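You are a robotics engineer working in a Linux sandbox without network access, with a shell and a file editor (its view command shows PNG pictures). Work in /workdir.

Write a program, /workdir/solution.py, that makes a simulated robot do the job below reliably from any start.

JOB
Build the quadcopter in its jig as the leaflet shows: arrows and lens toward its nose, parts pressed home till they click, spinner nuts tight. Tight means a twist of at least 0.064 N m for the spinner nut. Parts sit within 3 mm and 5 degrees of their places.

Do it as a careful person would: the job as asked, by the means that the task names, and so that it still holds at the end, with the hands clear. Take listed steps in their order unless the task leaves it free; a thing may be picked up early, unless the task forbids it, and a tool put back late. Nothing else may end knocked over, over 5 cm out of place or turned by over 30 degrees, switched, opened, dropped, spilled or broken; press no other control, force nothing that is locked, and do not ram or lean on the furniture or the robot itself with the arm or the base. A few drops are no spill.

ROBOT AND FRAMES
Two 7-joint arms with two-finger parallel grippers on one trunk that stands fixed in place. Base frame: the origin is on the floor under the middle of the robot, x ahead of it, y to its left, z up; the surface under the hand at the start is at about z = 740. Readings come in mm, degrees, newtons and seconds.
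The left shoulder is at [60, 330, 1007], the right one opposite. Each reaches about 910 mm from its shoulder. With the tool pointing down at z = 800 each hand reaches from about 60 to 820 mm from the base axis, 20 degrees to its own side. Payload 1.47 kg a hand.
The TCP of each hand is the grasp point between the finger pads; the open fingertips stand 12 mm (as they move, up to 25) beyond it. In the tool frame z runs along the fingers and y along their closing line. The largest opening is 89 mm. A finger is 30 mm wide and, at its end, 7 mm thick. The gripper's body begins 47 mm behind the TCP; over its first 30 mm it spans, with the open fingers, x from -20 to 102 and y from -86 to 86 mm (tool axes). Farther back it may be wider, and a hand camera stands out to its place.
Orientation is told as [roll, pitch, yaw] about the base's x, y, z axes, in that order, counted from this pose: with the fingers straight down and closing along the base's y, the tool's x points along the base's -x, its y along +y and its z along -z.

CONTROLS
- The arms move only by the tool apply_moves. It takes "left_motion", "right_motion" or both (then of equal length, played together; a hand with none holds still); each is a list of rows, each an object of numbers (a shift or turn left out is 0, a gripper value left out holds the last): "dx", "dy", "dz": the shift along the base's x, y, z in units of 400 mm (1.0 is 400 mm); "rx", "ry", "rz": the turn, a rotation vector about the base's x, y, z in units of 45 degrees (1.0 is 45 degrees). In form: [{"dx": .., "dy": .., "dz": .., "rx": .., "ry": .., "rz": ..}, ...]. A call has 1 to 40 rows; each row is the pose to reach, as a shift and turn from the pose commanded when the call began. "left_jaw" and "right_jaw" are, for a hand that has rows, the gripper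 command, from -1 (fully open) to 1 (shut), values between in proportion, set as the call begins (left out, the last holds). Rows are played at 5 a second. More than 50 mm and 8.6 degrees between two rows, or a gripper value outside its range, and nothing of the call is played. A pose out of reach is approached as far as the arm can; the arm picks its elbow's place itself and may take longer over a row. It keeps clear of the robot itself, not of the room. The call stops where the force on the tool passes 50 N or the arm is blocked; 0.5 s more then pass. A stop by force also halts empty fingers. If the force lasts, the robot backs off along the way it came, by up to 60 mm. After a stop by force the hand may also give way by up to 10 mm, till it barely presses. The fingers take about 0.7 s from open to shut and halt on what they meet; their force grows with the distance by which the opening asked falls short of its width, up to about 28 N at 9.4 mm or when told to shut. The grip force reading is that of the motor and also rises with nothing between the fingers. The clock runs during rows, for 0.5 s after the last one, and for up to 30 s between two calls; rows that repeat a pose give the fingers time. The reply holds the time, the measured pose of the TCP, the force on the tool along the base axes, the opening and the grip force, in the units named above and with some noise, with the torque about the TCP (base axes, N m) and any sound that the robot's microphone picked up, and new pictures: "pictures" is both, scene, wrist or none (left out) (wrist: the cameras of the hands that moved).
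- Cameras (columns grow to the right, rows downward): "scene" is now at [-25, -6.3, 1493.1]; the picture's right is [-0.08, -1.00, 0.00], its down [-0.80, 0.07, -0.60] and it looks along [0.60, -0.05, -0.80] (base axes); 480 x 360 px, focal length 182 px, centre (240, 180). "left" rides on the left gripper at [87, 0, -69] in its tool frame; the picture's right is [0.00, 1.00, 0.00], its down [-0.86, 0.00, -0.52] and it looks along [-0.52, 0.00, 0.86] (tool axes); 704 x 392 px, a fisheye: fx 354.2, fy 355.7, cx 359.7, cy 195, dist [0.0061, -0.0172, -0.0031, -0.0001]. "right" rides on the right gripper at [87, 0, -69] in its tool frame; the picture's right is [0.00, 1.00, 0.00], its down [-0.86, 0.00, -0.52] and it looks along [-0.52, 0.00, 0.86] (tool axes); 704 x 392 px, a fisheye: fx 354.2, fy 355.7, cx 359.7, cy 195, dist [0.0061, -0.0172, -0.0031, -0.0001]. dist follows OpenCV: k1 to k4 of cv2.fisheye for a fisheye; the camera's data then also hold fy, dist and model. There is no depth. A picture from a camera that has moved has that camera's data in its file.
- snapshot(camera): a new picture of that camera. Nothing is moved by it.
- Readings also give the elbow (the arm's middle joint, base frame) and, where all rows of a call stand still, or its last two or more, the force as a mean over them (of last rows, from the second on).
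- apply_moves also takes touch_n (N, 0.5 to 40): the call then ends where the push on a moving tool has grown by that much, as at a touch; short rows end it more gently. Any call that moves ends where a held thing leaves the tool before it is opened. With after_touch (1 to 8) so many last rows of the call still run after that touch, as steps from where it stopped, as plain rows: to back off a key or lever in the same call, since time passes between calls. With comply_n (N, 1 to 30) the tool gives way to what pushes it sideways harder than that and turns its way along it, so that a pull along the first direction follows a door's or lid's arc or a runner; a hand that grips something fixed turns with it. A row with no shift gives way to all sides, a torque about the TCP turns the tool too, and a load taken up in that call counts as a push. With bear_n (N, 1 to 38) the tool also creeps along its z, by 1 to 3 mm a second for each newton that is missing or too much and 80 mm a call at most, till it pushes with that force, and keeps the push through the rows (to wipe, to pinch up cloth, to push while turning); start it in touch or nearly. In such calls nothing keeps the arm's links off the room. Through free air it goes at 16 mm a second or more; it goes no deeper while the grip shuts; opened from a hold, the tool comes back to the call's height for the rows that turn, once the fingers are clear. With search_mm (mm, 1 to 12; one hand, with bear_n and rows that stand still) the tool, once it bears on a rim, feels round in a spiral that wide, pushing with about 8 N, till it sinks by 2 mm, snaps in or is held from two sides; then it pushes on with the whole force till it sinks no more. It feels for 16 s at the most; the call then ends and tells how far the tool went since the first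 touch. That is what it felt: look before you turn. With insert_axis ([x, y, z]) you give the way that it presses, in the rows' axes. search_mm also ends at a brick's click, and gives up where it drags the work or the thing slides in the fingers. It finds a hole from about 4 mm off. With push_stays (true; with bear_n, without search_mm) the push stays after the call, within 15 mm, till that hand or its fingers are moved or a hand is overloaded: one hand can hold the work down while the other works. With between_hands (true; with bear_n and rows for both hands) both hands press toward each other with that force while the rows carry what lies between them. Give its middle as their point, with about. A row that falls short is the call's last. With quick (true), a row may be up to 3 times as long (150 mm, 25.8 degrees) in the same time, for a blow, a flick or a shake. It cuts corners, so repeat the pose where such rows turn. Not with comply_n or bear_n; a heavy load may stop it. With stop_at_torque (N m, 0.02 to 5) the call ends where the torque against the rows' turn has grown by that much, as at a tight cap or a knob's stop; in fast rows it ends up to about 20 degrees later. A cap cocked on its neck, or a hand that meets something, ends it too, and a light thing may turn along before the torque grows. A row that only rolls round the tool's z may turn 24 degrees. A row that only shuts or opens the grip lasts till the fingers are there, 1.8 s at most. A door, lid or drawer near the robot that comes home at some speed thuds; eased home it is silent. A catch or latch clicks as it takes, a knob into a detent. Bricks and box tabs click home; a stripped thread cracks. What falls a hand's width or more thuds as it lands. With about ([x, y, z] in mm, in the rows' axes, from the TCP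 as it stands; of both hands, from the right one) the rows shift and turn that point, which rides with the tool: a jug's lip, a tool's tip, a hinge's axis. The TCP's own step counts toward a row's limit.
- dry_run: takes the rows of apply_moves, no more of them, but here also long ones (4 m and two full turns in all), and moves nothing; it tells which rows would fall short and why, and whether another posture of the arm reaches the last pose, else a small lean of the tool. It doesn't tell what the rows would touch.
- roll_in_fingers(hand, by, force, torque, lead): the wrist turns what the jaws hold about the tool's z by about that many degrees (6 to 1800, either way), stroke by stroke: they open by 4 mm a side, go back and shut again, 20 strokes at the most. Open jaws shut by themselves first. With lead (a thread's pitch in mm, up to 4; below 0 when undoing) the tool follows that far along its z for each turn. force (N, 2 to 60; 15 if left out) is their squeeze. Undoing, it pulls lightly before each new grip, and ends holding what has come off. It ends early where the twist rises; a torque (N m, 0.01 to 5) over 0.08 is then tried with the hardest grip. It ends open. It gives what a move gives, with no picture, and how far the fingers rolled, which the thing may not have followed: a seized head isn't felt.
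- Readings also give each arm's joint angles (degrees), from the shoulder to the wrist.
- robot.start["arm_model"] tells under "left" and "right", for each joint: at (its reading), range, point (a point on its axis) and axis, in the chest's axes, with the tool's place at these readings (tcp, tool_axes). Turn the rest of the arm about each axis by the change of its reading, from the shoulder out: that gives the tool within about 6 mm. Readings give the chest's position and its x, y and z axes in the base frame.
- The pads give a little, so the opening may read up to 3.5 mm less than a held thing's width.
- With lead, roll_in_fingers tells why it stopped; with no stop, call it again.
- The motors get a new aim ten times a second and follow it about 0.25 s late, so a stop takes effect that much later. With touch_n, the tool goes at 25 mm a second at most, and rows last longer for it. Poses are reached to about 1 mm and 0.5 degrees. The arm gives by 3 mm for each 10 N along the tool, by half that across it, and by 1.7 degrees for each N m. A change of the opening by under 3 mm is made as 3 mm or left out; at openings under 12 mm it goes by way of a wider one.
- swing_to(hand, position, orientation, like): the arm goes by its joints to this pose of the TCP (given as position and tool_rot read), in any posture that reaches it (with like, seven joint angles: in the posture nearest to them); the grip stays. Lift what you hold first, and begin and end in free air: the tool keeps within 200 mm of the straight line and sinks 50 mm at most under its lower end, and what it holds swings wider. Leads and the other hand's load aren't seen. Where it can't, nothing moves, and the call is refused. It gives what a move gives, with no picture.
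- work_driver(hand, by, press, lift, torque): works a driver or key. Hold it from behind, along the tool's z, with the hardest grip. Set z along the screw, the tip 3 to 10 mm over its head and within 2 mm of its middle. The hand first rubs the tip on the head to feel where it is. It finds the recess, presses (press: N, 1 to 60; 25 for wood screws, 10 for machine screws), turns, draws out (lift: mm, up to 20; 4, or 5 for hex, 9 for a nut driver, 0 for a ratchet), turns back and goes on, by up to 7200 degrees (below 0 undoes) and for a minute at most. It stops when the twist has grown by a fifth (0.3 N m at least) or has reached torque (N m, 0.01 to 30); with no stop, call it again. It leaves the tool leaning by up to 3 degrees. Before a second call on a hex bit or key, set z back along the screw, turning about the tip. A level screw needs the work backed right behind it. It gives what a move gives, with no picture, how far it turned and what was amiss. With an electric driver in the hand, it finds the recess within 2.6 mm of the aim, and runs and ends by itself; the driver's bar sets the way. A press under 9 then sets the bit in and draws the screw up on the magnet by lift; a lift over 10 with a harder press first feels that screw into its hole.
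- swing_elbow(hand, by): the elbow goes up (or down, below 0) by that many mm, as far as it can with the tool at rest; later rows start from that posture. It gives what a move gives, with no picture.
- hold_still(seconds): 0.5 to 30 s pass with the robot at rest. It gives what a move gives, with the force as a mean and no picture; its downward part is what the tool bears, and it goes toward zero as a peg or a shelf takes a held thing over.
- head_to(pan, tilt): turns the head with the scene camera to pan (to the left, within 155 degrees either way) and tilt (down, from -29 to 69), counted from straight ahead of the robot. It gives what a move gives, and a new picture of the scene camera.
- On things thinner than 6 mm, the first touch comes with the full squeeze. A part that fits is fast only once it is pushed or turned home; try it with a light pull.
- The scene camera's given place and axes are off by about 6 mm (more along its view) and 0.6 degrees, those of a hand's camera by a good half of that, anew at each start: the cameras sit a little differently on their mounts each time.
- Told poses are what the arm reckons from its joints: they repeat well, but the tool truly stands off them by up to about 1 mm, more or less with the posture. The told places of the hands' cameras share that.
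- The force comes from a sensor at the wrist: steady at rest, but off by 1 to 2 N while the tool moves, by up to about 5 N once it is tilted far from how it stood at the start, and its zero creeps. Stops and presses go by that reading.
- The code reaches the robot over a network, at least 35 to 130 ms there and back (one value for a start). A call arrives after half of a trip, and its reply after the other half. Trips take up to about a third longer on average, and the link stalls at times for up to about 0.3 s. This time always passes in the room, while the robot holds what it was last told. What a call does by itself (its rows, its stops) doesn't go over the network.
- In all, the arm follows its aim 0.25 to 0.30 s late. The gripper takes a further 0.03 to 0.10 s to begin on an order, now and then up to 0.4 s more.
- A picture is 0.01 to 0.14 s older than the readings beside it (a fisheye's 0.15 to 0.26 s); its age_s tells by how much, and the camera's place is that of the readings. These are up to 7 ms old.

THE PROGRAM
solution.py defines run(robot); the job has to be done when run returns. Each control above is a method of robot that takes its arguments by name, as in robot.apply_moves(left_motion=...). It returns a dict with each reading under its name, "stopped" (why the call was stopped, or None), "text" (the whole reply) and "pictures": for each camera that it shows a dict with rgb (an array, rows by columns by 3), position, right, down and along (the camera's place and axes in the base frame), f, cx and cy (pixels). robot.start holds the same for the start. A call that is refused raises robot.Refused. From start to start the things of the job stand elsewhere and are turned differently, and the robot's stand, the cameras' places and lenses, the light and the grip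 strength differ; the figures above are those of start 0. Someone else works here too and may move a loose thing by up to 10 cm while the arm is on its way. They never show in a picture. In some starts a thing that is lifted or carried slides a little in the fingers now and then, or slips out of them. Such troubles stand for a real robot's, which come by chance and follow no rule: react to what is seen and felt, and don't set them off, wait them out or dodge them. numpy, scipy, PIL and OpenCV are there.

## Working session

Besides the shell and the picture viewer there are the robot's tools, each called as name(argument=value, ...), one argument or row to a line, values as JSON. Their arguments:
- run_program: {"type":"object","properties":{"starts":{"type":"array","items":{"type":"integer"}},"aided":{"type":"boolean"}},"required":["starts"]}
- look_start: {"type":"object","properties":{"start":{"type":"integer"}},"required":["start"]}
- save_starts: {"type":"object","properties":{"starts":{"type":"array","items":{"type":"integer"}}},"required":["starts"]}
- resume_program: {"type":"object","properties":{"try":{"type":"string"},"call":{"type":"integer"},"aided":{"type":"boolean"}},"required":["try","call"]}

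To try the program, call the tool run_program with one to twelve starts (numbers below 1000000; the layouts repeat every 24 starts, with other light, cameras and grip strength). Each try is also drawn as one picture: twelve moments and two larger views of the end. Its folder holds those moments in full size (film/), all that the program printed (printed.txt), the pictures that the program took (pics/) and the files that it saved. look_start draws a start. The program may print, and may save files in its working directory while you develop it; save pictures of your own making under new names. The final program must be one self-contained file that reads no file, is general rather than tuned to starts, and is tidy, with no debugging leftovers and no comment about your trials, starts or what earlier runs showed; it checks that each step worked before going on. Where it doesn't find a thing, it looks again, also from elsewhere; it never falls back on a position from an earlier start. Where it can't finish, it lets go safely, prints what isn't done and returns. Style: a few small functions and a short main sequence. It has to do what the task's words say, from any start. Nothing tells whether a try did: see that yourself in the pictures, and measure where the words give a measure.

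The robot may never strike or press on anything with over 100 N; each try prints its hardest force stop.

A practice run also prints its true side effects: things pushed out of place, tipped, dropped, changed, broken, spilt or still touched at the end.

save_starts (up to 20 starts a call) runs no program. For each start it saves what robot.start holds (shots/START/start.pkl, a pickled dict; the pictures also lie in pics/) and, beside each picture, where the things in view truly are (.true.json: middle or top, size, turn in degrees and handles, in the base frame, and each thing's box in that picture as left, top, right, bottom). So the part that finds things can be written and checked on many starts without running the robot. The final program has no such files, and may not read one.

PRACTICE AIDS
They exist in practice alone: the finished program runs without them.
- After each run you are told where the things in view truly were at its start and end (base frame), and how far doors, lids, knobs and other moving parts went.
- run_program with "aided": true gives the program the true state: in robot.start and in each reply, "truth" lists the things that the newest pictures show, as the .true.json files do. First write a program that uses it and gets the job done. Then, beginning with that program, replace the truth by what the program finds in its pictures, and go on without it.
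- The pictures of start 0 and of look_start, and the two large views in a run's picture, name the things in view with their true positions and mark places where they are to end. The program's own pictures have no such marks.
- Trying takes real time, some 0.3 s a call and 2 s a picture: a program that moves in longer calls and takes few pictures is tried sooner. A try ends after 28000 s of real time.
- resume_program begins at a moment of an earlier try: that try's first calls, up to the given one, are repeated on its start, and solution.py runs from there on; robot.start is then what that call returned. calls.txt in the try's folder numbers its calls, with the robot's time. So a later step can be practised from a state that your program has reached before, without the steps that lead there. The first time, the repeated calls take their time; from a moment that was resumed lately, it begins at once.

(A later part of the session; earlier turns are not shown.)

```bash
cd /workdir; cat src/10_geometry.py src/20_shapes.py src/25_parts.py
```

```text
"""Builds the quadcopter in its jig, step by step as its leaflet shows.

Parts are found by fitting their shapes to the pictures of the hand cameras. Each one is picked up,
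set down and taken again until it is upright and within reach, then fitted, pressed home and checked.
Lengths are in mm and angles in degrees. A pose is a 4 x 4 matrix.
"""
from collections import Counter, namedtuple
from contextlib import suppress
from copy import copy
from functools import cache, cached_property
from itertools import chain, pairwise, product

import cv2
import numpy as np
from scipy import ndimage
from scipy.spatial import ConvexHull, cKDTree
from scipy.spatial.transform import Rotation

TABLE = 740.0
UP = np.array([0.0, 0.0, 1.0])
LEVEL = np.eye(4)
NOTHING = np.zeros((0, 3))


# ---------------------------------------------------------------- poses

def dot(u, v):
    return (u * v).sum(-1, keepdims=True)


def unit(v):
    return v / (np.sqrt(dot(v, v)) + 1e-12)


def shift(x=0.0, y=0.0, z=0.0):
    pose = np.eye(4)
    pose[:3, 3] = x, y, z
    return pose


def turn(x=0.0, y=0.0, z=0.0):
    """The pose that turns by this rotation vector."""
    pose = np.eye(4)
    pose[:3, :3] = cv2.Rodrigues(np.radians([x, y, z]))[0]
    return pose


def raised(pose, by):
    return shift(z=by) @ pose


def inverse(pose):
    return np.linalg.inv(pose)


def carry(pose, points):
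    return np.asarray(points) @ pose[:3, :3].T + pose[:3, 3]


def turn_between(a, b):
    """The rotation vector, in base axes, that takes pose a to pose b."""
    return Rotation.from_matrix(b[:3, :3] @ a[:3, :3].T).as_rotvec(degrees=True)


def angle(u, v):
    return np.degrees(np.arccos(np.clip(unit(u) @ unit(v), -1, 1)))


def distance(a, b):
    return np.linalg.norm(a[:3, 3] - b[:3, 3])


def twist(a, b):
    return np.linalg.norm(turn_between(a, b))


def alike(poses, pose):
    """Which of the poses are turned within some 20 degrees of this one."""
    return (poses[:, :3, :3] * pose[:3, :3]).sum((1, 2)) > 2.88


def righted(pose):
    """Where something comes to rest that is let go at this pose: upright, unless it lies on its side or is upright already."""
    axis, tilt = unit(np.cross(pose[:3, 2], UP)), angle(pose[:3, 2], UP)
    return shift(*pose[:2, 3], TABLE) @ turn(*axis * tilt) @ shift(*-pose[:3, 3]) @ pose if 10 < tilt < 50 else pose


def lean(poses):
    """How far tools lean from pointing straight down."""
    return np.degrees(np.arccos(np.clip(-poses[..., 2, 2], -1, 1)))


def heading(v):
    return np.degrees(np.arctan2(v[1], v[0]))


DOWN = turn(y=180)


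def pose_of(position, orientation):
    pose = shift(*position)
    pose[:3, :3] = Rotation.from_euler("xyz", orientation, degrees=True).as_matrix()
    return pose @ DOWN


def orientation_of(pose):
    return Rotation.from_matrix((pose @ DOWN)[:3, :3]).as_euler("xyz", degrees=True)


# ---------------------------------------------------------------- shapes

def box(x, y, z):
    """The corners of a box. Each argument is a span, or a size that is centred on zero."""
    return np.array(list(product(*[(-s / 2, s / 2) if np.isscalar(s) else s for s in (x, y, z)])), float)


def lathe(*profile, x=0.0, y=0.0, sides=24):
    """The corners of a round body, from pairs of radius and height."""
    around = np.arange(sides) * 2 * np.pi / sides
    return np.array([(x + r * np.cos(a), y + r * np.sin(a), z) for r, z in profile for a in around])


def rod(radius, z0, z1, **where):
    return lathe((radius, z0), (radius, z1), **where)


def film(z):
    """The span of a mark that is painted on a face at this height."""
    return z - 0.2, z + 0.2


def along(a, b, pitch):
    n = max(1, round(np.linalg.norm(b - a) / pitch))
    return a + (b - a) * ((np.arange(n) + 0.5) / n)[:, None]


class Solid:
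    """A convex body of one colour. One without a colour only hides things and stands in the way."""

    def __init__(self, colour, corners):
        self.colour, self.hull = colour, ConvexHull(corners)
        self.corners = corners[self.hull.vertices]
        self.planes = np.unique(self.hull.equations.round(6), axis=0)
        self.middle = (corners.min(0) + corners.max(0)) / 2
        self.radius = np.linalg.norm(corners - self.middle, axis=1).max()
        self.painted = self.hull.volume < 0.21 * self.hull.area

    def edges(self, pitch):
        """Points along the edges, each with its tangent, the normals of its two faces and the way inward."""
        hull = self.hull
        for i, (corners, others) in enumerate(zip(hull.simplices, hull.neighbors)):
            for k, j in enumerate(others):
                n, m = hull.equations[i, :3], hull.equations[j, :3]
                if j > i and n @ m < 0.9999:
                    a, b = hull.points[np.delete(corners, k)]
                    if np.linalg.norm(b - a) > 0.5:
                        yield from ((p, unit(b - a), n, m, unit(self.middle - p)) for p in along(a, b, pitch))

    def skin(self, pitch):
        """Points spread evenly over the surface, each with its normal."""
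        a, b, c = self.hull.points[self.hull.simplices].transpose(1, 0, 2)
        area = np.cumsum(np.linalg.norm(np.cross(b - a, c - a), axis=1) / 2)
        k = np.arange(max(8, int(area[-1] / pitch ** 2))) + 0.5
        face = np.searchsorted(area, k / len(k) * area[-1])
        u, v = np.sqrt(k * 0.7549 % 1)[:, None], (k * 0.5698 % 1)[:, None]
        return np.stack([a[face] * (1 - u) + b[face] * u * (1 - v) + c[face] * u * v, self.hull.equations[face, :3]], 1)

    def hides(self, eye, points):
        """Which of the points lie behind or within this body, seen from the eye."""
        ray, to = points - eye, self.middle - eye
        hidden = (ray @ to) ** 2 > (to @ to - self.radius ** 2) * (ray * ray).sum(1)
        if hidden.any():
            rate = ray[hidden] @ self.planes[:, :3].T + 1e-9
            cut = -(self.planes[:, :3] @ eye + self.planes[:, 3] + 0.1) / rate
            hidden[hidden] = np.where(rate < 0, cut, 0).max(1) < np.where(rate > 0, np.minimum(cut, 1), 1).min(1)
        return hidden

    def depth(self, points):
        """How far within this body the points lie; below zero outside it."""
        return -(points @ self.planes[:, :3].T + self.planes[:, 3]).max(-1)


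class Shape:
    """A set of convex bodies, sampled to be compared with pictures and with the gripper."""

    def __init__(self, *bodies, pitch=1.5):
        self.solids = [Solid(*body) for body in bodies]
        self.corners = np.vstack([solid.corners for solid in self.solids])
        self.middle = (self.corners.min(0) + self.corners.max(0)) / 2
        self.radius = np.linalg.norm(self.corners - self.middle, axis=1).max()
        self.edges, self.edge_colours, self.painted = self.bare([np.array(list(s.edges(pitch))) for s in self.solids])
        self.skin, self.skin_colours, self.marks = self.bare([solid.skin(1.5 * pitch) for solid in self.solids])
        self.surface = np.vstack([self.edges[:, 0], self.skin[:, 0]])

    def bare(self, samples):
        """Those samples of the bodies that no other body covers, with their colours and whether they are paint."""
        owner = np.repeat(np.arange(len(samples)), [len(rows) for rows in samples])
        rows = np.concatenate(samples)
        bare = np.all([(owner == k) | (solid.depth(rows[:, 0]) < 0.01) for k, solid in enumerate(self.solids)], 0)
        colours = np.array([COLOURS.index(solid.colour) if solid.colour else -1 for solid in self.solids])
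        return rows[bare], colours[owner[bare]], np.array([solid.painted for solid in self.solids])[owner[bare]]

    def hides(self, eye, points):
        return np.any([solid.hides(eye, points) for solid in self.solids], 0)

    def outline(self, eye):
        """The edges that show from the eye: points, tangents, ways inward, colours, and whether the colour ends."""
        points, tangents, n, m, inward = self.edges.transpose(1, 0, 2)
        sight = unit(eye - points)
        a, b, sharp = dot(sight, n)[:, 0], dot(sight, m)[:, 0], dot(n, m) < 0.6
        shows = ((a * b < 0) | (sharp[:, 0] & (a > 0.15) & (b > 0.15))) & (self.edge_colours >= 0)
        shows[shows] = ~self.hides(eye, points[shows])
        tangents = np.where(sharp, tangents, unit(np.cross(n + m, sight)))
        return [rows[shows] for rows in (points, tangents, inward, self.edge_colours, (a * b < 0) | self.painted)]

    def faces(self, eye):
        """The points of the skin that show from the eye, their normals, colours, and whether they belong to a mark."""
        points, normals = self.skin.transpose(1, 0, 2)
        shows = (dot(unit(eye - points), normals)[:, 0] > 0.3) & (self.skin_colours >= 0)
        shows[shows] = ~self.hides(eye, points[shows])
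        return [rows[shows] for rows in (points, normals, self.skin_colours, self.marks)]


# ---------------------------------------------------------------- the kit

# Hue, its tolerance and the least saturation, in a picture that is balanced on the table's colour.
HUES = {"red": (3, 9, 0.22), "orange": (22, 8, 0.25), "yellow": (47, 12, 0.14), "green": (130, 20, 0.12),
        "teal": (187, 14, 0.1), "blue": (221, 14, 0.14), "purple": (258, 16, 0.1), "pink": (318, 24, 0.1),
        "wood": (30, 22, 0.05)}
COLOURS = [*HUES, "black", "grey", "white", "silver", "chrome", "ribbed", "bold", "glint", "dim", "streak", "any"]
QUARTERS = list(product((1, -1), (1, -1)))


def arrow(x, z, size=1.0):
    head = np.array([(x + size * a, size * b, c) for a, b in ((13, 0), (4.5, 7), (4.5, -7)) for c in film(z)])
    return ("white", head), ("white", box((x - 3.5 * size, x + 4.5 * size), 5.6 * size, film(z)))


def board(colour):
    holes = [("black", rod(2.1, *film(z), x=15.25 * i, y=15.25 * j, sides=10)) for i, j in QUARTERS for z in (0, 8)]
    return Shape((colour, box(39.7, 39.7, (0, 8))), *arrow(0.4, 8), *holes)


def propeller(colour, pitch):
    oval = lathe(*[(np.sin(a), np.cos(a)) for a in np.linspace(0.2, np.pi - 0.2, 9)], sides=8)[:, ::-1] * (21, 6.8, 0.9)
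    blades = [(colour, carry(turn(z=side) @ shift(24.2, 0, 4) @ turn(x=pitch), oval)) for side in (0, 180)]
    return Shape((colour, rod(6.5, 0, 8)), *[(None, rod(2.8, *film(z), sides=10)) for z in (0, 8)], *blades)


def frame_bodies():
    yield "grey", box(127, 50, (23, 28))
    for x, size, colour in ((50, (24, 24), "orange"), (-50, (27, 23), "grey")):
        yield colour, box((x - size[0] / 2, x + size[0] / 2), size[1], (27.5, 33))
        yield None, box((x - size[0] / 2 + 2, x + size[0] / 2 - 2), size[1] - 4, film(33))
    for i, j in QUARTERS:
        yield "grey", carry(shift(20 * i, 18 * j) @ turn(z=heading((46 * i, 56 * j))), box((0, 62), 13, (23, 27.8)))
        yield "orange" if i > 0 else "grey", rod(15.7, 23, 34, x=66 * i, y=74 * j)
        yield None, rod(12.3, *film(34), x=66 * i, y=74 * j)
        yield "red", rod(3.5, 27.5, 53.5, x=32 * i, y=20 * j, sides=12)
        yield None, rod(2, 53, 61, x=32 * i, y=20 * j, sides=6)
        yield None, rod(1.6, 27.5, 50.5, x=15.25 * i, y=15.25 * j, sides=6)


FRAME = Shape(*frame_bodies(), pitch=2.5)
JIG = Shape((None, box(176, 192, (0, 10))), pitch=3)
RACK = Shape(("wood", box(260, 80, (0, 6))), (None, rod(8.5, 5, 17, x=-109, y=-20, sides=12)),
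             *[(None, rod(r, 5, z, x=x, sides=8)) for x in (109, 59, 9, -41) for r, z in ((5.6, 16), (3, 21))],
             pitch=2.5)
STAND = Shape((None, box(70, 13, (0, 3.5))), *[(None, box((x - 4.5, x + 4.5), 43, (0, 10))) for x in (-34, 36)], pitch=2.5)
MOTOR = Shape(("blue", rod(11.9, 7.5, 18.1)), ("black", rod(11.7, 0, 6.7)), (None, rod(11.2, 6, 20)),
              ("silver", rod(2.3, 19.5, 36, sides=12)))
RECEIVER = Shape(("purple", box(21.6, 17.5, (0, 17.8))), ("white", box(4.5, 9, film(17.8))))
CAMERA = Shape(("white", box(18.8, 18.8, (0, 20.8))), ("black", carry(shift(z=12.5) @ turn(y=90), rod(6, 9, 17.5))))
DECK = Shape(("orange", box(134, 50, (0, 5))), *arrow(56, 5, 0.75),
             *[("black", rod(2.6, *film(z), x=12 + 32 * i, y=20 * j, sides=10)) for i, j in QUARTERS for z in (0, 5)],
             (None, box((-13, 50), 33, (4.5, 9.3))), (None, rod(13.7, 4.5, 9.4, x=-30, sides=12)),
             (None, rod(7, 4.5, 11, x=-55.5, sides=12)), pitch=2.5)
ANTENNA = Shape(("red", lathe((2.8, 40), (8, 44), (8, 56), (6, 58))), ("black", rod(2, 15.5, 41, sides=12)),
                ("yellow", rod(4.9, 0, 15.8)))
PUCK = Shape(("grey", rod(11, 0, 15.7)), ("wood", rod(7.2, *film(15.7))))
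BATTERY = Shape(("yellow", box(57.5, 27.6, (0, 21.6))),
                *[("black", box(x, 27.2, film(21.6))) for x in ((-28.5, -23.4), (23.4, 28.5))], pitch=2)
NUT = Shape(("ribbed", rod(7.8, 0, 11.5)), ("black", rod(2.5, *film(0), sides=10)),
            ("chrome", lathe(*[(7 * np.cos(a), 11.3 + 7.7 * np.sin(a)) for a in np.linspace(0, 1.35, 5)], sides=16)),
            pitch=1.2)
# For each zone on and round a nut, how much each look there speaks for it.
NUT_LOOKS = {"rim": dict(edge=1, lengthwise=-0.37), "seam": dict(edge=1, lengthwise=-0.5),
             "near": dict(chrome=-0.7, lengthwise=-0.3), "far": dict(streak=-0.55, bold=-0.27),
             "ribs": dict(lengthwise=0.75), "lit ribs": dict(chrome=0.3, dim=-0.45, bold=-0.3),
             "dome": dict(streak=-0.35), "lit dome": dict(chrome=0.55, glint=0.2, dim=-0.35, bold=-0.3),
             "base": dict(any=0.2, dim=-0.3), "hole": dict(any=-0.8, dim=0.7, streak=1.1),
             "underside": dict(dim=0.3, streak=-0.45)}

UPRIGHT, LYING, ON_SIDE, OVER = LEVEL, turn(y=90), turn(x=90), turn(y=180)
ONE_WAY, TWO_WAYS, ROUND = [LEVEL], [LEVEL, turn(z=180)], [turn(z=a) for a in range(0, 360, 10)]

# shape: the first body of it is the one to look for. twins: the turns that leave it the same.
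# pinches: the ways to grip it, each as the closing axis and the box between the pads.
# entry: how far above its seat it meets the seat's rim or pins. clicks: whether a catch holds it there.
# supplied: the ways in which it may be laid out, each as a tilt and the height of what it lies on.
# tilts: those in which it rests on the table, the most upright first. rocking: tilts and heights from which it falls upright.
Kind = namedtuple("Kind", "name shape twins pinches entry clicks supplied tilts rocking",
                  defaults=(True, [(UPRIGHT, 0)], [UPRIGHT, LYING, ON_SIDE, OVER], []))
BOARD_PINCHES = [("y", box(30, 39.7, (1, 7))), ("x", box(39.7, 30, (1, 7)))]
PROPELLER_PINCHES = [("y", box(0, 13, (1, 7))), ("z", box(9, 12, (0, 8))),
                     ("y", box((22, 26), 13, (2.3, 5.7))), ("z", box((26, 30), 8, (2, 6)))]
ON_RACK = [(UPRIGHT, 6), (UPRIGHT, 16), (ON_SIDE, 6), (UPRIGHT, 0)]
ROCKING = [(turn(y=a), 0) for a in (14, -14, 22, -22)]
TOPPLING = [(turn(x=a), 0.5) for a in (47, -47)]
KINDS = {kind.name: kind for kind in (
    Kind("motor", MOTOR, ROUND, [("y", box(0, 24, (1, 18))), ("z", box(2, 2, (0, 36)))], 6,
         supplied=[(LYING, 0)], tilts=[UPRIGHT, LYING], rocking=ROCKING),
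    Kind("speed controller", board("red"), ONE_WAY, BOARD_PINCHES, 19.5, clicks=False),
    Kind("flight controller", board("teal"), ONE_WAY, BOARD_PINCHES, 11.5),
    Kind("receiver", RECEIVER, TWO_WAYS,
         [("y", box(18, 17.5, (2, 16))), ("x", box(21.6, 14, (2, 16))), ("z", box(18, 14, (0, 17.8)))], 5),
    Kind("camera", CAMERA, ONE_WAY,
         [("y", box(16, 18.8, (2, 19))), ("z", box(16, 16, (0, 20.8))), ("x", box((-9.4, 17.5), 6, (9.5, 15.5)))], 5,
         tilts=[UPRIGHT, turn(y=-90), ON_SIDE, turn(x=-90), OVER]),
    Kind("deck", DECK, ONE_WAY, [("y", box(30, 50, (0.5, 4.5)))], 7.5,
         supplied=[(UPRIGHT, 10), (UPRIGHT, 0)], tilts=[UPRIGHT]),
    Kind("antenna", ANTENNA, ROUND,
         [("y", box(0, 16, (44, 56))), ("z", box(4, 4, (0, 58))), ("y", box(0, 9.8, (1, 15)))], 6,
         supplied=[(turn(y=86), 0)], tilts=[turn(y=86)]),
    Kind("puck", PUCK, ROUND, [("y", box(0, 22, (2, 14))), ("z", box(14, 14, (0, 15.7)))], 4.4,
         tilts=[UPRIGHT, LYING, OVER], rocking=ROCKING),
    Kind("battery", BATTERY, TWO_WAYS,
         [("y", box(40, 27.6, (2, 20))), ("x", box(57.5, 22, (2, 20))), ("z", box(40, 22, (0, 21.6)))], 4.3,
         tilts=[UPRIGHT, ON_SIDE, OVER]),
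    *[Kind(f"{colour} propeller", propeller(colour, pitch), TWO_WAYS, PROPELLER_PINCHES, 16, clicks=False,
           supplied=ON_RACK, tilts=[UPRIGHT, turn(x=6 * pitch)], rocking=TOPPLING)
      for colour, pitch in (("pink", -15), ("green", 15))],
    Kind("nut", NUT, ROUND, [("y", box(0, 15.6, (1, 11))), ("z", box(2, 2, (0, 19)))], 4.5, clicks=False,
         supplied=[(LYING, 0)], tilts=[UPRIGHT, LYING, OVER], rocking=ROCKING),
)}

# The steps of the leaflet: for each, its parts with their seats in the frame's axes, whose x points to the nose.
# The seat of a nut is the place where its thread takes.
ARM_ENDS = [(66 * i, 74 * j) for i, j in QUARTERS]
LEAFLET = [
    [("motor", shift(x, y, 28)) for x, y in ARM_ENDS],
    [("speed controller", shift(0, 0, 31))],
    [("flight controller", shift(0, 0, 39))],
    [("receiver", shift(-50, 0, 28))],
    [("camera", shift(50, 0, 28))],
    [("deck", shift(-12, 0, 53.5))],
    [("puck", shift(-42, 0, 58.5))],
    [("antenna", shift(-67.5, 0, 58.5))],
    [("battery", shift(6, 0, 58.5))],
    [("pink propeller" if x * y > 0 else "green propeller", shift(x, y, 48) @ turn(z=heading((x, y)) + 90))
     for x, y in ARM_ENDS],
    [("nut", shift(x, y, 59.5)) for x, y in ARM_ENDS],
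]
SEATS = list(chain(*LEAFLET))
```

```bash
cd /workdir; cat src/30_arm.py src/50_bench.py
```

```text
# ---------------------------------------------------------------- arms

SHOULDERS = {"left": np.array([60.0, 330.0, 1007.0]), "right": np.array([60.0, -330.0, 1007.0])}
UPPER_ARM, FOREARM, WRIST = (52.5, 293.0), (77.5, 342.5), (76.0, 246.8)
FULL_OPENING, STANDOFF = 89.0, 50
OUTWARD = turn(z=180) @ DOWN


class Setback(Exception):
    """A step did not work; the message says how."""


class NoWay(Setback):
    """A move was not begun, as things stand in its way."""


class Unseated(Setback):
    """A part that was put into its seat has not stayed there."""


class DeadEnd(Exception):
    """The work can't go on."""


def joint_angles(side, poses):
    """The joint angles for tool poses, with the elbow straight up, and how much reach is left over."""
    x, z, target = poses[..., :3, 0], poses[..., :3, 2], poses[..., :3, 3] - SHOULDERS[side]
    upper, lower = np.hypot(*UPPER_ARM), np.hypot(*FOREARM)
    forearm = unit(target)
    for _ in range(12):
        across = unit(forearm - dot(forearm, z) * z)
        wrist = target - WRIST[1] * z - WRIST[0] * across
        span = np.sqrt(dot(wrist, wrist))
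        pan, slope = np.arctan2(wrist[..., 1:2], wrist[..., :1]), np.arccos(wrist[..., 2:] / span)
        bends = [np.arccos(np.clip((a * a + span * span - b * b) / (2 * a * span), -1, 1))
                 for a, b in ((upper, lower), (lower, upper))]
        first, second = slope - bends[0] - np.arctan2(*UPPER_ARM), slope + bends[1] + np.arctan2(*FOREARM)
        forearm = np.concatenate([np.sin(second) * np.cos(pan), np.sin(second) * np.sin(pan), np.cos(second)], -1)
    level = np.concatenate([-np.sin(pan), np.cos(pan), 0 * pan], -1)
    hinge, hand = unit(np.cross(forearm, z)), -1 if side == "left" else 1
    swivel = np.arctan2(dot(np.cross(level, hinge), forearm), dot(level, hinge))
    roll = np.arctan2(dot(np.cross(across, x), z), dot(across, x))
    angles = [hand * pan, first, 0 * pan, second - first, hand * swivel, np.arccos(dot(forearm, z)), hand * roll]
    return np.degrees(np.concatenate(angles, -1)), upper + lower - span[..., 0]


def outreach(angles):
    """How far the housings of the elbow and the wrist stand out sideways beyond the shoulder."""
    pan, first, _, bend = np.radians(np.moveaxis(angles, -1, 0)[:4])
    elbow = UPPER_ARM[0] * np.cos(first) + UPPER_ARM[1] * np.sin(first)
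    wrist = elbow - FOREARM[0] * np.cos(first + bend) + FOREARM[1] * np.sin(first + bend)
    return np.maximum(145 - elbow * np.sin(pan), 115 - wrist * np.sin(pan))


def tool_pose(side, angles):
    """The tool pose for joint angles with the elbow straight up."""
    pan, first, _, bend, swivel, wrist, roll = angles * (np.array([-1, 1, 1, 1, -1, 1, -1]) if side == "left" else 1)
    elbow = shift(*SHOULDERS[side]) @ turn(z=pan) @ turn(y=first) @ shift(UPPER_ARM[0], 0, UPPER_ARM[1])
    forearm = elbow @ turn(y=bend) @ shift(-FOREARM[0], 0, FOREARM[1]) @ turn(z=swivel)
    return forearm @ turn(y=wrist) @ shift(-WRIST[0], 0, WRIST[1]) @ turn(z=roll + 180)


def facing(side, point, tilt, roll):
    """The tool pose at a point that leans this far away from the shoulder and is rolled this far."""
    return shift(*point) @ turn(z=heading(point - SHOULDERS[side])) @ turn(y=-tilt) @ turn(z=roll) @ OUTWARD


def steps(a, b, pace):
    """Poses on the straight way from a to b, a row apart."""
    way, spin = b[:3, 3] - a[:3, 3], turn_between(a, b)
    n = int(max(distance(a, b) / pace, twist(a, b) / 8)) + 1
    return [shift(*a[:3, 3] + way * k / n) @ turn(*spin * k / n) @ shift(*-a[:3, 3]) @ a for k in range(1, n + 1)]


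def fingertips(opening):
    """How far the fingertips stand beyond the TCP at this opening."""
    return np.sqrt(55 ** 2 - ((opening - 18) / 2) ** 2) - 29.7


def camera_pose(picture):
    pose = shift(*picture["position"])
    pose[:3, :3] = Rotation.from_matrix(np.column_stack([picture[axis] for axis in ("right", "down", "along")])).as_matrix()
    return pose


def gripper_boxes(opening, shut=None):
    """Spans in tool axes of the boxes that hold the fingers, as they shut to a width, their links, body and camera."""
    shut = opening if shut is None else shut
    tip, inner, pad = max(fingertips(opening), fingertips(shut)), shut / 2, opening / 2
    finger = [(15.3, inner, pad + 7, tip - 17, tip), (15.3, inner, pad + 12.5, tip - 62, tip - 17),
              (16, min(inner + 5, 15), pad + 31, -50, tip - 42), (8, 30, 0.73 * pad + 54, -68, -30)]
    pair = [((-x, x), sorted((side * y0, side * y1)), (z0, z1)) for x, y0, y1, z0, z1 in finger for side in (1, -1)]
    return pair + [((-30, 30), (-54, 54), (-80, -44)), ((-38, 38), (-54, 54), (-260, -80)),
                   ((-57, 0), (-25, 25), (-120, -80)), ((30, 109), (-18, 18), (-125, -60))]


class Hand:
    """One arm with its gripper and camera."""

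    def __init__(self, robot, side):
        self.robot, self.side = robot, side
        self.aim = self.mount = self.offset = LEVEL
        self.cast, self.load, self.clicked = None, None, False
        self.note(robot.start)
        self.lens = inverse(self.pose) @ camera_pose(robot.start["pictures"][side])
        self.home = shift(*SHOULDERS[side]) @ shift(290) @ OUTWARD

    def note(self, reply):
        read = lambda name: np.array(reply[f"{self.side}_{name}"])
        self.pose = self.offset @ pose_of(read("position"), read("tool_rot"))
        self.opening, self.force, self.twist = float(read("grip_width")), read("ft_force"), read("moment")[2]
        self.reply, self.stopped = reply, reply["stopped"]
        self.clicked |= any(sound in str(reply.get("heard")) for sound in ("snap", "click"))
        if self.stopped or distance(self.pose, self.aim) > 3 or twist(self.pose, self.aim) > 2:
            self.aim = self.pose

    @property
    def holding(self):
        return self.load is not None and self.opening > max(self.load - 3.5, 0.3)

    @property
    def dropped(self):
        return self.load is not None and not self.holding

    def insist(self):
        if self.dropped:
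            raise Setback("it slipped out of the fingers")
        if self.stopped:
            raise Setback(f"the {self.side} arm was stopped: {self.stopped}")

    def play(self, poses, opening=None, **options):
        """One call of apply_moves through these poses."""
        rows = [np.r_[(pose[:3, 3] - self.aim[:3, 3]) / 400, turn_between(self.aim, pose) / 45] for pose in poses]
        options[self.side + "_motion"] = [dict(zip(("dx", "dy", "dz", "rx", "ry", "rz"), row.tolist())) for row in rows]
        if opening is not None:
            options[self.side + "_jaw"] = float(np.clip(1 - 2 * opening / FULL_OPENING, -1, 1))
        try:
            reply = self.robot.apply_moves(**options)
        except self.robot.Refused as refusal:
            raise Setback(f"a move was refused: {refusal}") from refusal
        self.aim = poses[-1]
        self.note(reply)

    def move(self, *goals, pace=40, rest=0, **options):
        """Moves through free air, by straight ways between the goals."""
        poses = [pose for a, b in zip((self.aim, *goals), goals) for pose in steps(a, b, pace)] + [goals[-1]] * rest
        for first in range(0, len(poses), 40):
            self.play(poses[first:first + 40], **options)
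            self.insist()

    def swing(self, goal, angles=None):
        """Goes to the goal by the joints, into the posture with the elbow straight up."""
        angles = joint_angles(self.side, goal)[0] if angles is None else angles
        try:
            reply = self.robot.swing_to(hand=self.side, position=(goal - self.offset)[:3, 3].tolist(),
                                        orientation=orientation_of(goal).tolist(), like=angles.tolist())
        except self.robot.Refused:
            return self.move(goal)
        self.aim = goal
        self.note(reply)
        self.insist()

    def settle(self, goal):
        """Comes to rest at the goal, as exactly as the readings allow."""
        self.move(goal, pace=15, rest=2)
        for share in 0.9, 0.6, 0.5:
            miss = goal[:3, 3] - self.pose[:3, 3]
            if np.linalg.norm(miss) < 0.35:
                return
            self.move(shift(*share * miss) @ self.aim, rest=1)
        if distance(goal, self.pose) > 2.8:
            raise Setback(f"the {self.side} arm falls short of its aim")

    def grip(self, opening):
        self.load = None
        self.play([self.aim] * 3, opening=opening)

    def close_on(self, least, most):
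        """Shuts the fingers, and tells whether they hold something of about this width that gives way to them."""
        idle = self.force
        self.play([self.aim] * 5, opening=0)
        self.load = max(least, self.opening)
        return self.holding and self.opening < most + 2 and np.hypot(*(self.force - idle)[:2]) < 11

    def withdraw(self, opening=None):
        """Opens the fingers this far, and draws them back along their length."""
        if opening:
            self.grip(opening)
        self.move(self.aim @ shift(z=-STANDOFF), pace=15)

    def feel(self, way, force=4, pace=2):
        """Moves this way until the tool touches something, and tells whether it did."""
        self.play(steps(self.aim, shift(*way) @ self.aim, max(pace, np.linalg.norm(way) / 39)), touch_n=force)
        return bool(self.stopped)

    def press(self, forces, zero, **options):
        """Bears straight down, harder and harder until something clicks, then eases off. Zero is the idle reading."""
        bear = lambda force, **how: self.play([self.aim] * 8, insert_axis=[0, 0, -1], bear_n=max(1, force + zero), **how)
        for force in forces:
            if not self.clicked and not self.dropped:
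                bear(force, **options or dict(comply_n=2))
        if not self.dropped:
            bear(1, comply_n=1)
        self.aim = self.pose

    def wring(self, end, opening, calls):
        """Turns what lies between the fingers by a quarter turn clockwise, in so many calls; returns the most twist felt."""
        rows = [end @ turn(z=a) for a in np.linspace(-90, 0, 9)]
        self.play(steps(self.aim, end, 15) + rows[::-2], opening=opening)
        idle, twists = self.twist, []
        for poses in np.array_split([rows[0]] * 3 + rows[1:], calls):
            self.play(poses, opening=0)
            self.insist()
            twists.append(self.twist - idle)
        return max(twists)

    def picture(self):
        self.play([self.aim] * 2, pictures="wrist")
        return self.reply["pictures"][self.side]

    def look(self):
        return View(self, self.picture(), self.opening)


# ---------------------------------------------------------------- finding things on the table

PITCH = 3.0
GROUND = np.dstack(np.meshgrid(np.arange(270, 1000, PITCH), np.arange(-660, 600, PITCH), [TABLE], indexing="ij"))
CUBE = np.c_[np.zeros((24, 3)), Rotation.create_group("O").as_rotvec(degrees=True)]


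class Thing:
    """Something whose shape and pose are known."""

    def __init__(self, shape, pose, kind=None):
        self.shape, self.pose, self.kind = shape, pose, kind
        self.views, self.attempts, self.pushes, self.seat = [], [], [], None
        self.tumbled = self.lost = self.fast = False

    @property
    def middle(self):
        return carry(self.pose, self.shape.middle)

    @property
    def core(self):
        return carry(self.pose, self.shape.solids[0].middle)

    @property
    def points(self):
        return carry(self.pose, self.shape.surface)

    @property
    def rests(self):
        """The ways in which a part may lie: as it was supplied, or on any of its sides once it has been moved."""
        return list(product(self.kind.tilts, [0])) if self.tumbled else self.kind.supplied


def patches(views, colour, height, size):
    """The points at this height where the views show a patch of this colour and size, the clearest first."""
    points = GROUND + height * UP
    total, weight = np.zeros(points.shape[:2]), 1e-3
    for view in views:
        pixels = view.pixels(LEVEL, points)
        trust = view.sample(view.clear, pixels) * (300 / view.range_to(points)) ** 4
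        total, weight = total + trust * view.read(COLOURS.index(colour), pixels), weight + trust
    contrast = blur(total / weight, size / PITCH) - blur(total / weight, 2.2 * size / PITCH)
    peaks = (contrast == ndimage.maximum_filter(contrast, int(2 * size / PITCH) + 5)) & (contrast > 0.2 * contrast.max())
    return points[peaks][np.argsort(-contrast[peaks])]


def lying_about(shape, point, rests, twins=ONE_WAY):
    """Poses in which a shape may rest with its first body at this point, at all headings."""
    poses = []
    for tilt, height in rests:
        x, y, _ = point - carry(tilt, shape.solids[0].middle)
        pose = shift(x, y, TABLE + height - carry(tilt, shape.corners)[:, 2].min()) @ tilt
        circle = 360 / len(twins) if abs(tilt[2, 2]) > 0.9 else 360
        poses += [nudge(pose, shape.solids[0].middle, (0, 0, 0, 0, 0, a))
                  for a in np.arange(0, circle, np.clip(500 / shape.radius, 6, 15))]
    return poses


def find_frame(views):
    """The likeliest place of the frame, as (likeness, pose)."""
    return ranked([best_fit(nearest(views, point, 2), FRAME, lying_about(FRAME, point, [(UPRIGHT, 23)]), 24)
                   for point in patches(views, "grey", 28, 28)[:8]] + [(0, None)])[0]


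def find_rack(views, frame):
    """The likeliest place of the propellers' rack, which lies along the frame, as (likeness, pose)."""
    about = [shift(*point - frame[:3, 3]) @ frame for point in patches(views, "wood", 0, 35)[:2]]
    trials = [shift(x) @ turn(z=a) for x in range(-120, 121, 30) for a in (-5, 0, 5)]
    return ranked([best_fit(nearest(views, pose[:3, 3], 4), RACK, [pose @ trial for trial in trials], 16)
                   for pose in about] + [(0, None)])[0]


def calibrate(views, frames):
    """Corrects how each camera sits and each arm reads, so that all views agree on the frame; returns the frame's pose."""
    hands = list(frames)
    views = [view for view in views if view.shows(frames[view.hand], FRAME.corners).mean() > 0.5]
    starts = [best_fit([view], FRAME, [frames[view.hand]], 12, ANYHOW)[1] for view in views]

    def place(values):
        for hand, errors in zip(hands, values[6:].reshape(-1, 8)):
            hand.mount, hand.offset = shift(*errors[:3]) @ turn(*errors[3:6]), shift(*errors[6:])
        return nudge(frames[hands[0]], FRAME.middle, values)

    spread = [10, 10, 0.01, 0.01, 0.01, 3] + [5, 5, 5, 0.5, 0.5, 0.5, 1.5, 1.5] * len(hands)
    return place(adjust(views, FRAME, place, spread, (3, 2, 1.5, 1, 1, 1), starts))


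def skyline(views):
    """The tops of the leaflets, and of all else on the table: on each spot, the height from which bare table shows."""
    tops, bare = GROUND[::2, ::2].copy(), [view.bare() for view in views]
    rising = np.sum([view.shows(LEVEL, tops) for view in views], 0) > 1
    hidden = ~rising
    for _ in range(28):
        above = tops[rising] + 5 * UP
        rising[rising] = ~np.any([view.sample(mask, view.pixels(LEVEL, above)) for view, mask in zip(views, bare)], 0)
        tops[rising] += 10 * UP
    # What hides the table all the way to its far end is a leaflet, and leans back from its foot.
    x, _, z = np.moveaxis(tops, 2, 0)
    run = ndimage.median_filter(np.logical_and.accumulate(((z > TABLE) | hidden)[::-1]).sum(0), 21)
    depth = x - x.max() + 2 * PITCH * run
    z[depth > -30] = np.minimum(z, TABLE + 1.3 * np.maximum(depth, 0) + 15)[depth > -30]
    leaflet = (depth > 0) & (run > 20)
    shadow = ndimage.binary_dilation(leaflet, np.ones((5, 9)))
    return tops[leaflet & (z > TABLE)], tops[~shadow & (z > TABLE)]


def gap(points, others):
    """For each point, how far it is from the nearest of the others, seen from above."""
    return cKDTree(others[:, :2]).query(points[..., :2])[0] if len(others) else np.full(points.shape[:-1], 1e3)


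def resting_fit(views, kind, point, rests, reach, ground=0):
    """The pose of a part that lies about this point in one of these ways, as (likeness, pose)."""
    ways = [(tilt, max(height, ground)) for tilt, height in rests]
    views, poses = nearest(views, point), lying_about(kind.shape, point, ways, kind.twins)
    return best_fit(views, kind.shape, poses, reach, leaning=rests is ON_RACK)


def patch_centre(views, body, point):
    """The place in space, near this point, where all the views show the colour of a body."""
    line = np.arange(-20 - body.radius, 20 + body.radius, PITCH)
    points = np.stack(np.meshgrid(point[0] + line, point[1] + line, TABLE + np.arange(-24, 100, PITCH), indexing="ij"), -1)
    seen = [np.maximum(view.read(COLOURS.index(body.colour), view.pixels(LEVEL, points)), 0.3 * ~view.shows(LEVEL, points))
            for view in views]
    merit = ndimage.gaussian_filter(np.min(seen, 0), 0.4 * body.radius / PITCH, mode="constant") * (points[..., 2] > TABLE + 3)
    return points.reshape(-1, 3)[merit.argmax()]


def loose_fit(views, kind, point, ground, props):
    """The pose of a part that has come to rest anyhow about this point, as (likeness, pose). It may lean on the props."""
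    shape, core = kind.shape, kind.shape.solids[0].middle
    point = patch_centre(views, kind.shape.solids[0], point)
    spins = [turn(z=a) @ turn(y=b) @ turn(z=c) for a, b, c in product(range(0, 360, 24), range(15, 180, 30), range(0, 360, 45))
             if c < 360 / len(kind.twins)]
    poses = [pose for _, pose in scan(views, shape, [shift(*point) @ spin @ shift(*-core) for spin in spins], 2.4)[:4]]
    for _ in range(2):
        poses = [refine(views, shape, climb(views, shape, pose), ANYHOW) for pose in poses]
        score, best = ranked((likeness(views, shape, pose)[0], pose) for pose in poses)[0]
        poses = [best, *[pose for _, pose in scan(views, shape, [nudge(best, core, way, best) for way in CUBE], 2.4)[:2]]]
    if kind.supplied is ON_RACK and best[2, 2] < 0:
        best = nudge(best, core, (0, 0, 0, 180, 0, 0), best)
    corners = carry(best, shape.corners)
    doubt = 0.05 if gap(corners, props).min() < 5 else 0.12 + 0.03 * abs(corners[:, 2].min() - TABLE)
    return ranked([(score - doubt, best), resting_fit(views, kind, point, list(product(kind.tilts, [0])), 6, ground(point))])[0]


def openness(views, point, radius):
    """The share of bare table round about this point."""
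    ring = point + rod(radius, -12, -12)
    seen = [view.sample(view.plain, view.pixels(LEVEL, ring))[view.shows(LEVEL, ring)] for view in nearest(views, point)]
    return np.concatenate(seen + [[0]]).mean()


def candidates(views, part, area):
    """The places in an area where a part may lie, as (likeness, point), the likeliest first."""
    kind, body = part.kind, part.shape.solids[0]
    spots = patches(views, body.colour, 12, np.clip(0.55 * body.radius, 6, 32))
    spots = spots[(np.clip(spots, area.min(0), area.max(0)) == spots)[:, :2].all(1)][:120]
    if body.colour in HUES:
        chosen = list(spots[:8])
    else:
        chosen = [spot for spot in spots if openness(views, spot, part.shape.radius + 14) > 0.62][:12]
    if part.tumbled:
        chosen += sorted(spots, key=lambda spot: np.linalg.norm(spot - part.middle))[:5]
    reach = np.clip(part.shape.radius / 2, 7, 24)
    fits = [resting_fit(views, kind, np.array(spot), part.rests, reach) for spot in set(map(tuple, chosen))]
    return ranked((score, carry(pose, body.middle)) for score, pose in fits)
```

```bash
cd /workdir; cat src/60_plan.py
```

```text
# ---------------------------------------------------------------- planning

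CORNER = np.array([-100, -800])
LEAST_PLAY, USUAL_PLAY = 5, 10
SWING = np.array([50, 35, 35, 45, 60, 45, 150])
# Ways to bend a route, as changes of the joint angles: inward, upward, and by folding the arm. The smallest come first.
ARCHES = sorted((np.array([inward, -rise - 0.6 * fold, 0, fold, 0, 0, 0]) for inward, rise, fold
                 in product((0, 12, 25, -12), (0, 2, 4, 7, 10, 14, 19, 25, 32), (0, 12, 25, 45))), key=np.linalg.norm)


def lattice(spans, pitch):
    """Points all over the surface of a box."""
    points = np.array(list(product(*[np.linspace(a, b, int((b - a) / pitch) + 2) for a, b in spans])))
    return points[(np.isclose(points, points.min(0)) | np.isclose(points, points.max(0))).any(1)]


@cache
def gripper_points(opening, shut):
    """Points on the fingers, and points on the rest of the gripper."""
    boxes = gripper_boxes(opening, shut)
    return np.vstack([lattice(spans, 6.5) for spans in boxes[:4]]), np.vstack([lattice(spans, 18) for spans in boxes[4:]])


class Terrain:
    """The room that one arm has: sideways, and over each spot of the table with a narrow and with a wide margin."""

    def __init__(self, side, elbow_room, bodies, tops, margin):
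        self.side, self.elbow_room = side, elbow_room
        heights = np.full((1300, 1600), TABLE, np.float32)
        heights[self.cells(tops)] = tops[:, 2]
        heights = cv2.dilate(heights, np.ones((7, 7), np.uint8))
        drawn = np.zeros_like(heights)
        for corners in sorted(bodies, key=lambda corners: corners[:, 2].max()):
            cv2.fillConvexPoly(drawn, cv2.convexHull(np.column_stack(self.cells(corners)[::-1])), corners[:, 2].max())
        heights = np.maximum(heights, drawn)
        self.narrow, self.wide = cv2.dilate(heights, disc(5)), cv2.dilate(heights, np.ones((2 * margin + 1,) * 2, np.uint8))

    @staticmethod
    def cells(points):
        return tuple(np.clip(points[..., k] - CORNER[k] + 0.5, 0, end).astype(np.int32) for k, end in enumerate((1299, 1599)))

    def headroom(self, heights, poses, points):
        """For each pose, how far the points that ride with it stay above everything."""
        placed = points @ poses[:, :3, :3].transpose(0, 2, 1) + poses[:, None, :3, 3]
        return (placed[..., 2] - heights[self.cells(placed)]).min(1, initial=np.inf)

    def strain(self, poses):
        """How near tool poses take the arm to its limits: 0 at ease, and infinite where they are out of reach."""
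        angles, spare = joint_angles(self.side, poses)
        nearness = np.clip([(30 - spare) / 24, (spare - 340) / 60, (outreach(angles) - self.elbow_room + 20) / 20,
                            (40 - angles[..., 5]) / 28, (abs(angles[..., 4::2]).max(-1) - 90) / 72], 0, None)
        return np.where(nearness.max(0) < 1, (nearness ** 2).sum(0), np.inf)

    def cost(self, poses, width, firm=True):
        """How awkward it is to grip or let go something this wide at each tool pose; infinite where it can't be done."""
        costs = self.strain(poses) + 0.3 * self.strain(poses @ shift(z=-STANDOFF))
        (tight, body), (fingers, _) = (gripper_points(width + play, firm * (width + 3)) for play in (LEAST_PLAY, USUAL_PLAY))
        for heights, points, least, price in ((self.wide, body, 6, np.inf), (self.narrow, tight, 0.45, np.inf),
                                              (self.narrow, fingers, 0.45, 0.5), (self.wide, fingers, 0.45, 0.4)):
            open_still = np.flatnonzero(np.isfinite(costs))
            costs[open_still[self.headroom(heights, poses[open_still], points) < least]] += price
        return costs

    def opening(self, pose, width):
        """How wide to open the fingers at this pose, round something this wide."""
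        fingers = gripper_points(width + USUAL_PLAY, width + 3)[0]
        return width + (USUAL_PLAY if self.headroom(self.narrow, pose[None], fingers)[0] > 0 else LEAST_PLAY)


Grips = namedtuple("Grips", "tools widths tips costs firm")


def grip_at(tips, width, cost, firm):
    """One row of a table of grips, from the pose of the point between the fingertips."""
    return tips @ shift(z=-fingertips(width)), width, carry(tips, box(30.6, width + LEAST_PLAY + 14, 0)), cost, firm


@cache
def grips(name):
    """The ways to hold a kind of part: tool poses in its axes, the corners of the fingertips, and how poor each is."""
    kind, rows = KINDS[name], []
    tilts = sorted({*range(-180, 180, 10), *range(-25, 26, 10)})
    for rank, (axis, corners) in enumerate(kind.pinches):
        width, middle = np.ptp(corners[:, "xyz".index(axis)]), corners.mean(0)
        face, firm = lattice(zip(corners.min(0), corners.max(0)), 4), abs(middle[0]) < 10
        closing = {"y": LEVEL, "x": turn(z=90), "z": turn(x=90)}[axis]
        for tilt, side in product(tilts, ONE_WAY if kind.twins is ROUND else TWO_WAYS):
            toward = shift(*middle) @ closing @ side @ turn(y=tilt) @ DOWN
            x, _, z = carry(inverse(toward), face).T
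            for across, depth in product((0, -5, 5, -8, 8, -11, 11), (-3, -2, 0, 1, 2, 3, 4, 5, 7, 9)):
                within = np.clip(np.minimum(15 - abs(x - across), depth - z), 0, 4) / 4
                if within.max() > 0.7 and (share := within.mean()) > 0.05 and (firm or within.min() > 0.24):
                    cost = 0.3 * rank + 2 * (1 - share) ** 2 + (0.12 / share) ** 2 + (across / 14) ** 2
                    rows.append(grip_at(toward @ shift(across, 0, depth), width, cost, firm))
    return Grips(*map(np.array, zip(*rows)))


def rough_grips(part):
    """More ways to hold a part just as it lies: askew to its faces, so that it turns as the fingers shut."""
    rows, points = [], part.points
    middles = {tuple(carry(twin, corners.mean(0)).round()) for _, corners in part.kind.pinches for twin in part.kind.twins}
    for middle, yaw, tilt, across in product(middles, range(0, 360, 10), range(-60, 61, 10), (0, -6, 6, -11, 11)):
        tips = shift(*carry(part.pose, middle)) @ turn(z=yaw) @ turn(y=tilt) @ DOWN @ shift(across)
        depth = min(7, (carry(tips, box(30.6, 0, 0))[:, 2].min() - points[:, 2].min() - 0.7) / -tips[2, 2])
        x, y, z = carry(inverse(tips), points).T
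        between = y[(abs(x) < 16.5) & (z < depth + 3)]
        if depth > 1.5 and np.ptp(between) < FULL_OPENING - USUAL_PLAY - 2:
            tips = inverse(part.pose) @ tips @ shift(0, (between.min() + between.max()) / 2, depth)
            width = 2 * np.ceil(np.ptp(between) / 2)
            rows.append(grip_at(tips, width, width / 8 + 3 / depth + (across / 14) ** 2, False))
    return Grips(*map(np.array, zip(*rows)))


def leaning_costs(pose, choice, most):
    """For each of the grips on a part at this pose, the cost of its lean; infinite if too steep or too low."""
    leans = lean(pose @ choice.tools)
    return np.where((carry(pose, choice.tips)[..., 2].min(1) > TABLE + 0.45) & (leans < most + 1), (leans / most) ** 2, np.inf)


Move = namedtuple("Move", "cost hand start grip width firm end")


def plan_move(hand, terrain, part, choice, ends, most_leans, extra=0.0, firmly=False):
    """The best way for a hand to take a part to one of these poses, which all have the same tilt; or None."""
    tools, widths, _, costs, firm = choice
    starts = np.array([part.pose @ twin for twin in part.kind.twins])
    costs = costs + np.where(firm >= firmly, leaning_costs(ends[0], choice, most_leans[1]), np.inf)
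    costs = costs + [leaning_costs(start, choice, most_leans[0]) for start in starts]
    which, grip = np.nonzero(np.isfinite(costs))
    costs = costs[which, grip] + terrain.strain(starts[which] @ tools[grip])
    failed = [move.start @ move.grip @ swap for move in part.attempts for swap in TWO_WAYS if move.hand is hand]
    costs += 0.3 * sum(alike(starts[which] @ tools[grip], tool) for tool in failed) ** 2
    order = np.argsort(costs)[:np.isfinite(costs).sum()]
    tried, moves = set(), []
    for batch in np.array_split(order, len(order) // 250 + 1):
        for width, firmness in set(zip(widths[grip[batch]], firm[grip[batch]])):
            some = batch[(widths[grip[batch]] == width) & (firm[grip[batch]] == firmness)]
            costs[some] += terrain.cost(starts[which[some]] @ tools[grip[some]], width, firmness)
        for k in batch[np.argsort(costs[batch])]:
            if np.isfinite(costs[k]) and grip[k] not in tried and len(moves) < 12:
                tried.add(grip[k])
                there = terrain.cost(ends @ tools[grip[k]], widths[grip[k]]) + extra
                if np.isfinite(there.min()):
                    moves.append(Move(costs[k] + there.min(), hand, starts[which[k]], tools[grip[k]], widths[grip[k]],
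                                      firm[grip[k]], ends[there.argmin()]))
        if moves or len(tried) > 400:
            break
    return cheapest(moves)


def cheapest(moves):
    return min(filter(None, moves), key=lambda move: move.cost, default=None)


def plan_push(hand, terrain, part, way):
    """The best tool pose from which the shut fingers sweep a part this way, as (cost, pose). They get behind it or bear on it."""
    own = Terrain(hand.side, 0, [carry(part.pose, solid.corners) for solid in part.shape.solids], NOTHING, 0)
    (fingers, body), ahead, top = gripper_points(0, 0), unit(way), part.points[:, 2].max()
    rear = (part.middle - part.points) @ ahead
    spots = [(part.middle - back * ahead + side * np.cross(UP, ahead)) * (1, 1, 0) + top * UP
             for back in (0, *rear.max() + np.array([0, 6, 11, 19])) for side in (0, 9, -9)]
    turns = [turn(z=aside) @ facing(hand.side, part.middle, tilt, roll) @ shift(z=-fingertips(0))
             for aside, tilt, roll in product(range(-90, 91, 30), (0, 15, 30, 45), range(-90, 90, 30)) if tilt or not aside]
    poses = np.array([shift(*spot - carry(pose, fingertips(0) * UP)) @ pose for pose in turns for spot in spots])
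    swept = lambda ground, heights, points: np.min([ground.headroom(heights, shift(*way * share) @ poses, points)
                                                    for share in (0, 0.25, 0.5, 0.75, 1)], 0)
    touch = own.headroom(own.narrow, poses, fingers)
    free = np.minimum(swept(terrain, terrain.narrow, fingers) - 1, swept(terrain, terrain.wide, body) - 5)
    poses[:, 2, 3] -= np.minimum(touch, free)
    bite = -swept(own, own.narrow, fingers)
    costs = np.where((bite > 3) | (touch < free) & (poses[:, 2, 3] < top + 32), 4 / (1 + np.clip(bite, 0, 7)), np.inf)
    costs += terrain.strain(poses) + terrain.strain(shift(*way) @ poses) + (lean(poses) / 60) ** 2
    costs += np.tile([0, 0.4, 0.4], len(poses) // 3)
    return costs.min(), poses[costs.argmin()]


def backed_off(terrain, pose, points):
    """The nearest pose above or behind this one where the arm is at ease and well clear of everything."""
    poses = np.array([shift(*far * unit(UP - back * pose[:3, 2])) @ pose for far in range(0, 220, 12) for back in (0, 1, 9)])
    room = terrain.headroom(terrain.wide, poses, points)
    return poses[np.argmax(np.minimum(room, 24) - 100 * np.isinf(terrain.strain(poses)))]


def plan_route(hand, terrain, goal, load):
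    """A way to the goal that is clear of everything: where to back off to, and the joint angles to pass from there."""
    side, points = hand.side, np.vstack([*gripper_points(10 * np.ceil(hand.opening / 10), 0), load])
    ends = np.array([backed_off(terrain, pose, points) for pose in (hand.aim, goal)])
    (a, b), enough = joint_angles(side, ends)[0], min(16, terrain.headroom(terrain.wide, ends, points).min() - 3)
    routes = []
    for arch in ARCHES:
        corners = [a, *[a + (b - a) * share + arch for share in (0.1, 0.9) if arch.any()], b]
        stops = np.vstack([a, *[np.linspace(p, q, int(abs((q - p) / SWING).max()) + 2)[1:] for p, q in pairwise(corners)]])
        passed = np.vstack([np.linspace(p, q, 12) for p, q in pairwise(stops)])
        room = terrain.headroom(terrain.wide, np.array([tool_pose(side, angles) for angles in passed]), points)
        routes.append((min(room.min(), 17 + max(terrain.elbow_room, outreach(a)) - outreach(passed).max()), stops[1:]))
        if routes[-1][0] > enough:
            break
    room, stops = ranked(routes)[0]
    if room < min(5, enough) or np.isinf(terrain.strain(ends[1])):
        raise NoWay(f"no clear way was found for the {side} hand")
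    return ends[0], stops


def follow(hand, goal, start, stops):
    """Takes a route. Its long run goes by the joints, which keeps the elbow up."""
    if distance(hand.aim, start) > 1:
        hand.move(start)
    for angles in stops:
        hand.swing(tool_pose(hand.side, angles), angles)
    if distance(hand.aim, goal) > 0.3 or twist(hand.aim, goal) > 0.2:
        hand.move(goal)


def viewpoints(hand, point, ranges=(215, 250), rolls=(0, 35, -35, 70, -70, 110, -110)):
    """Tool poses from which the hand's camera looks straight at a point, the better ones first."""
    poses = [(facing(hand.side, point, tilt, roll), span) for span, roll, tilt in product(ranges, rolls, (20, 31, 10, 42, 55, -5, 66))]
    return np.array([shift(*point - carry(pose @ hand.lens, span * UP)) @ pose for pose, span in poses])


def stances(hand, point, depth):
    """Nearly upright tool poses whose axis runs through a point this far beyond the TCP."""
    return np.array([facing(hand.side, point, tilt, roll) @ shift(z=-depth)
                     for tilt, roll in product((0, 2, 4, 6, 9, 12), range(-150, 151, 15))])
```

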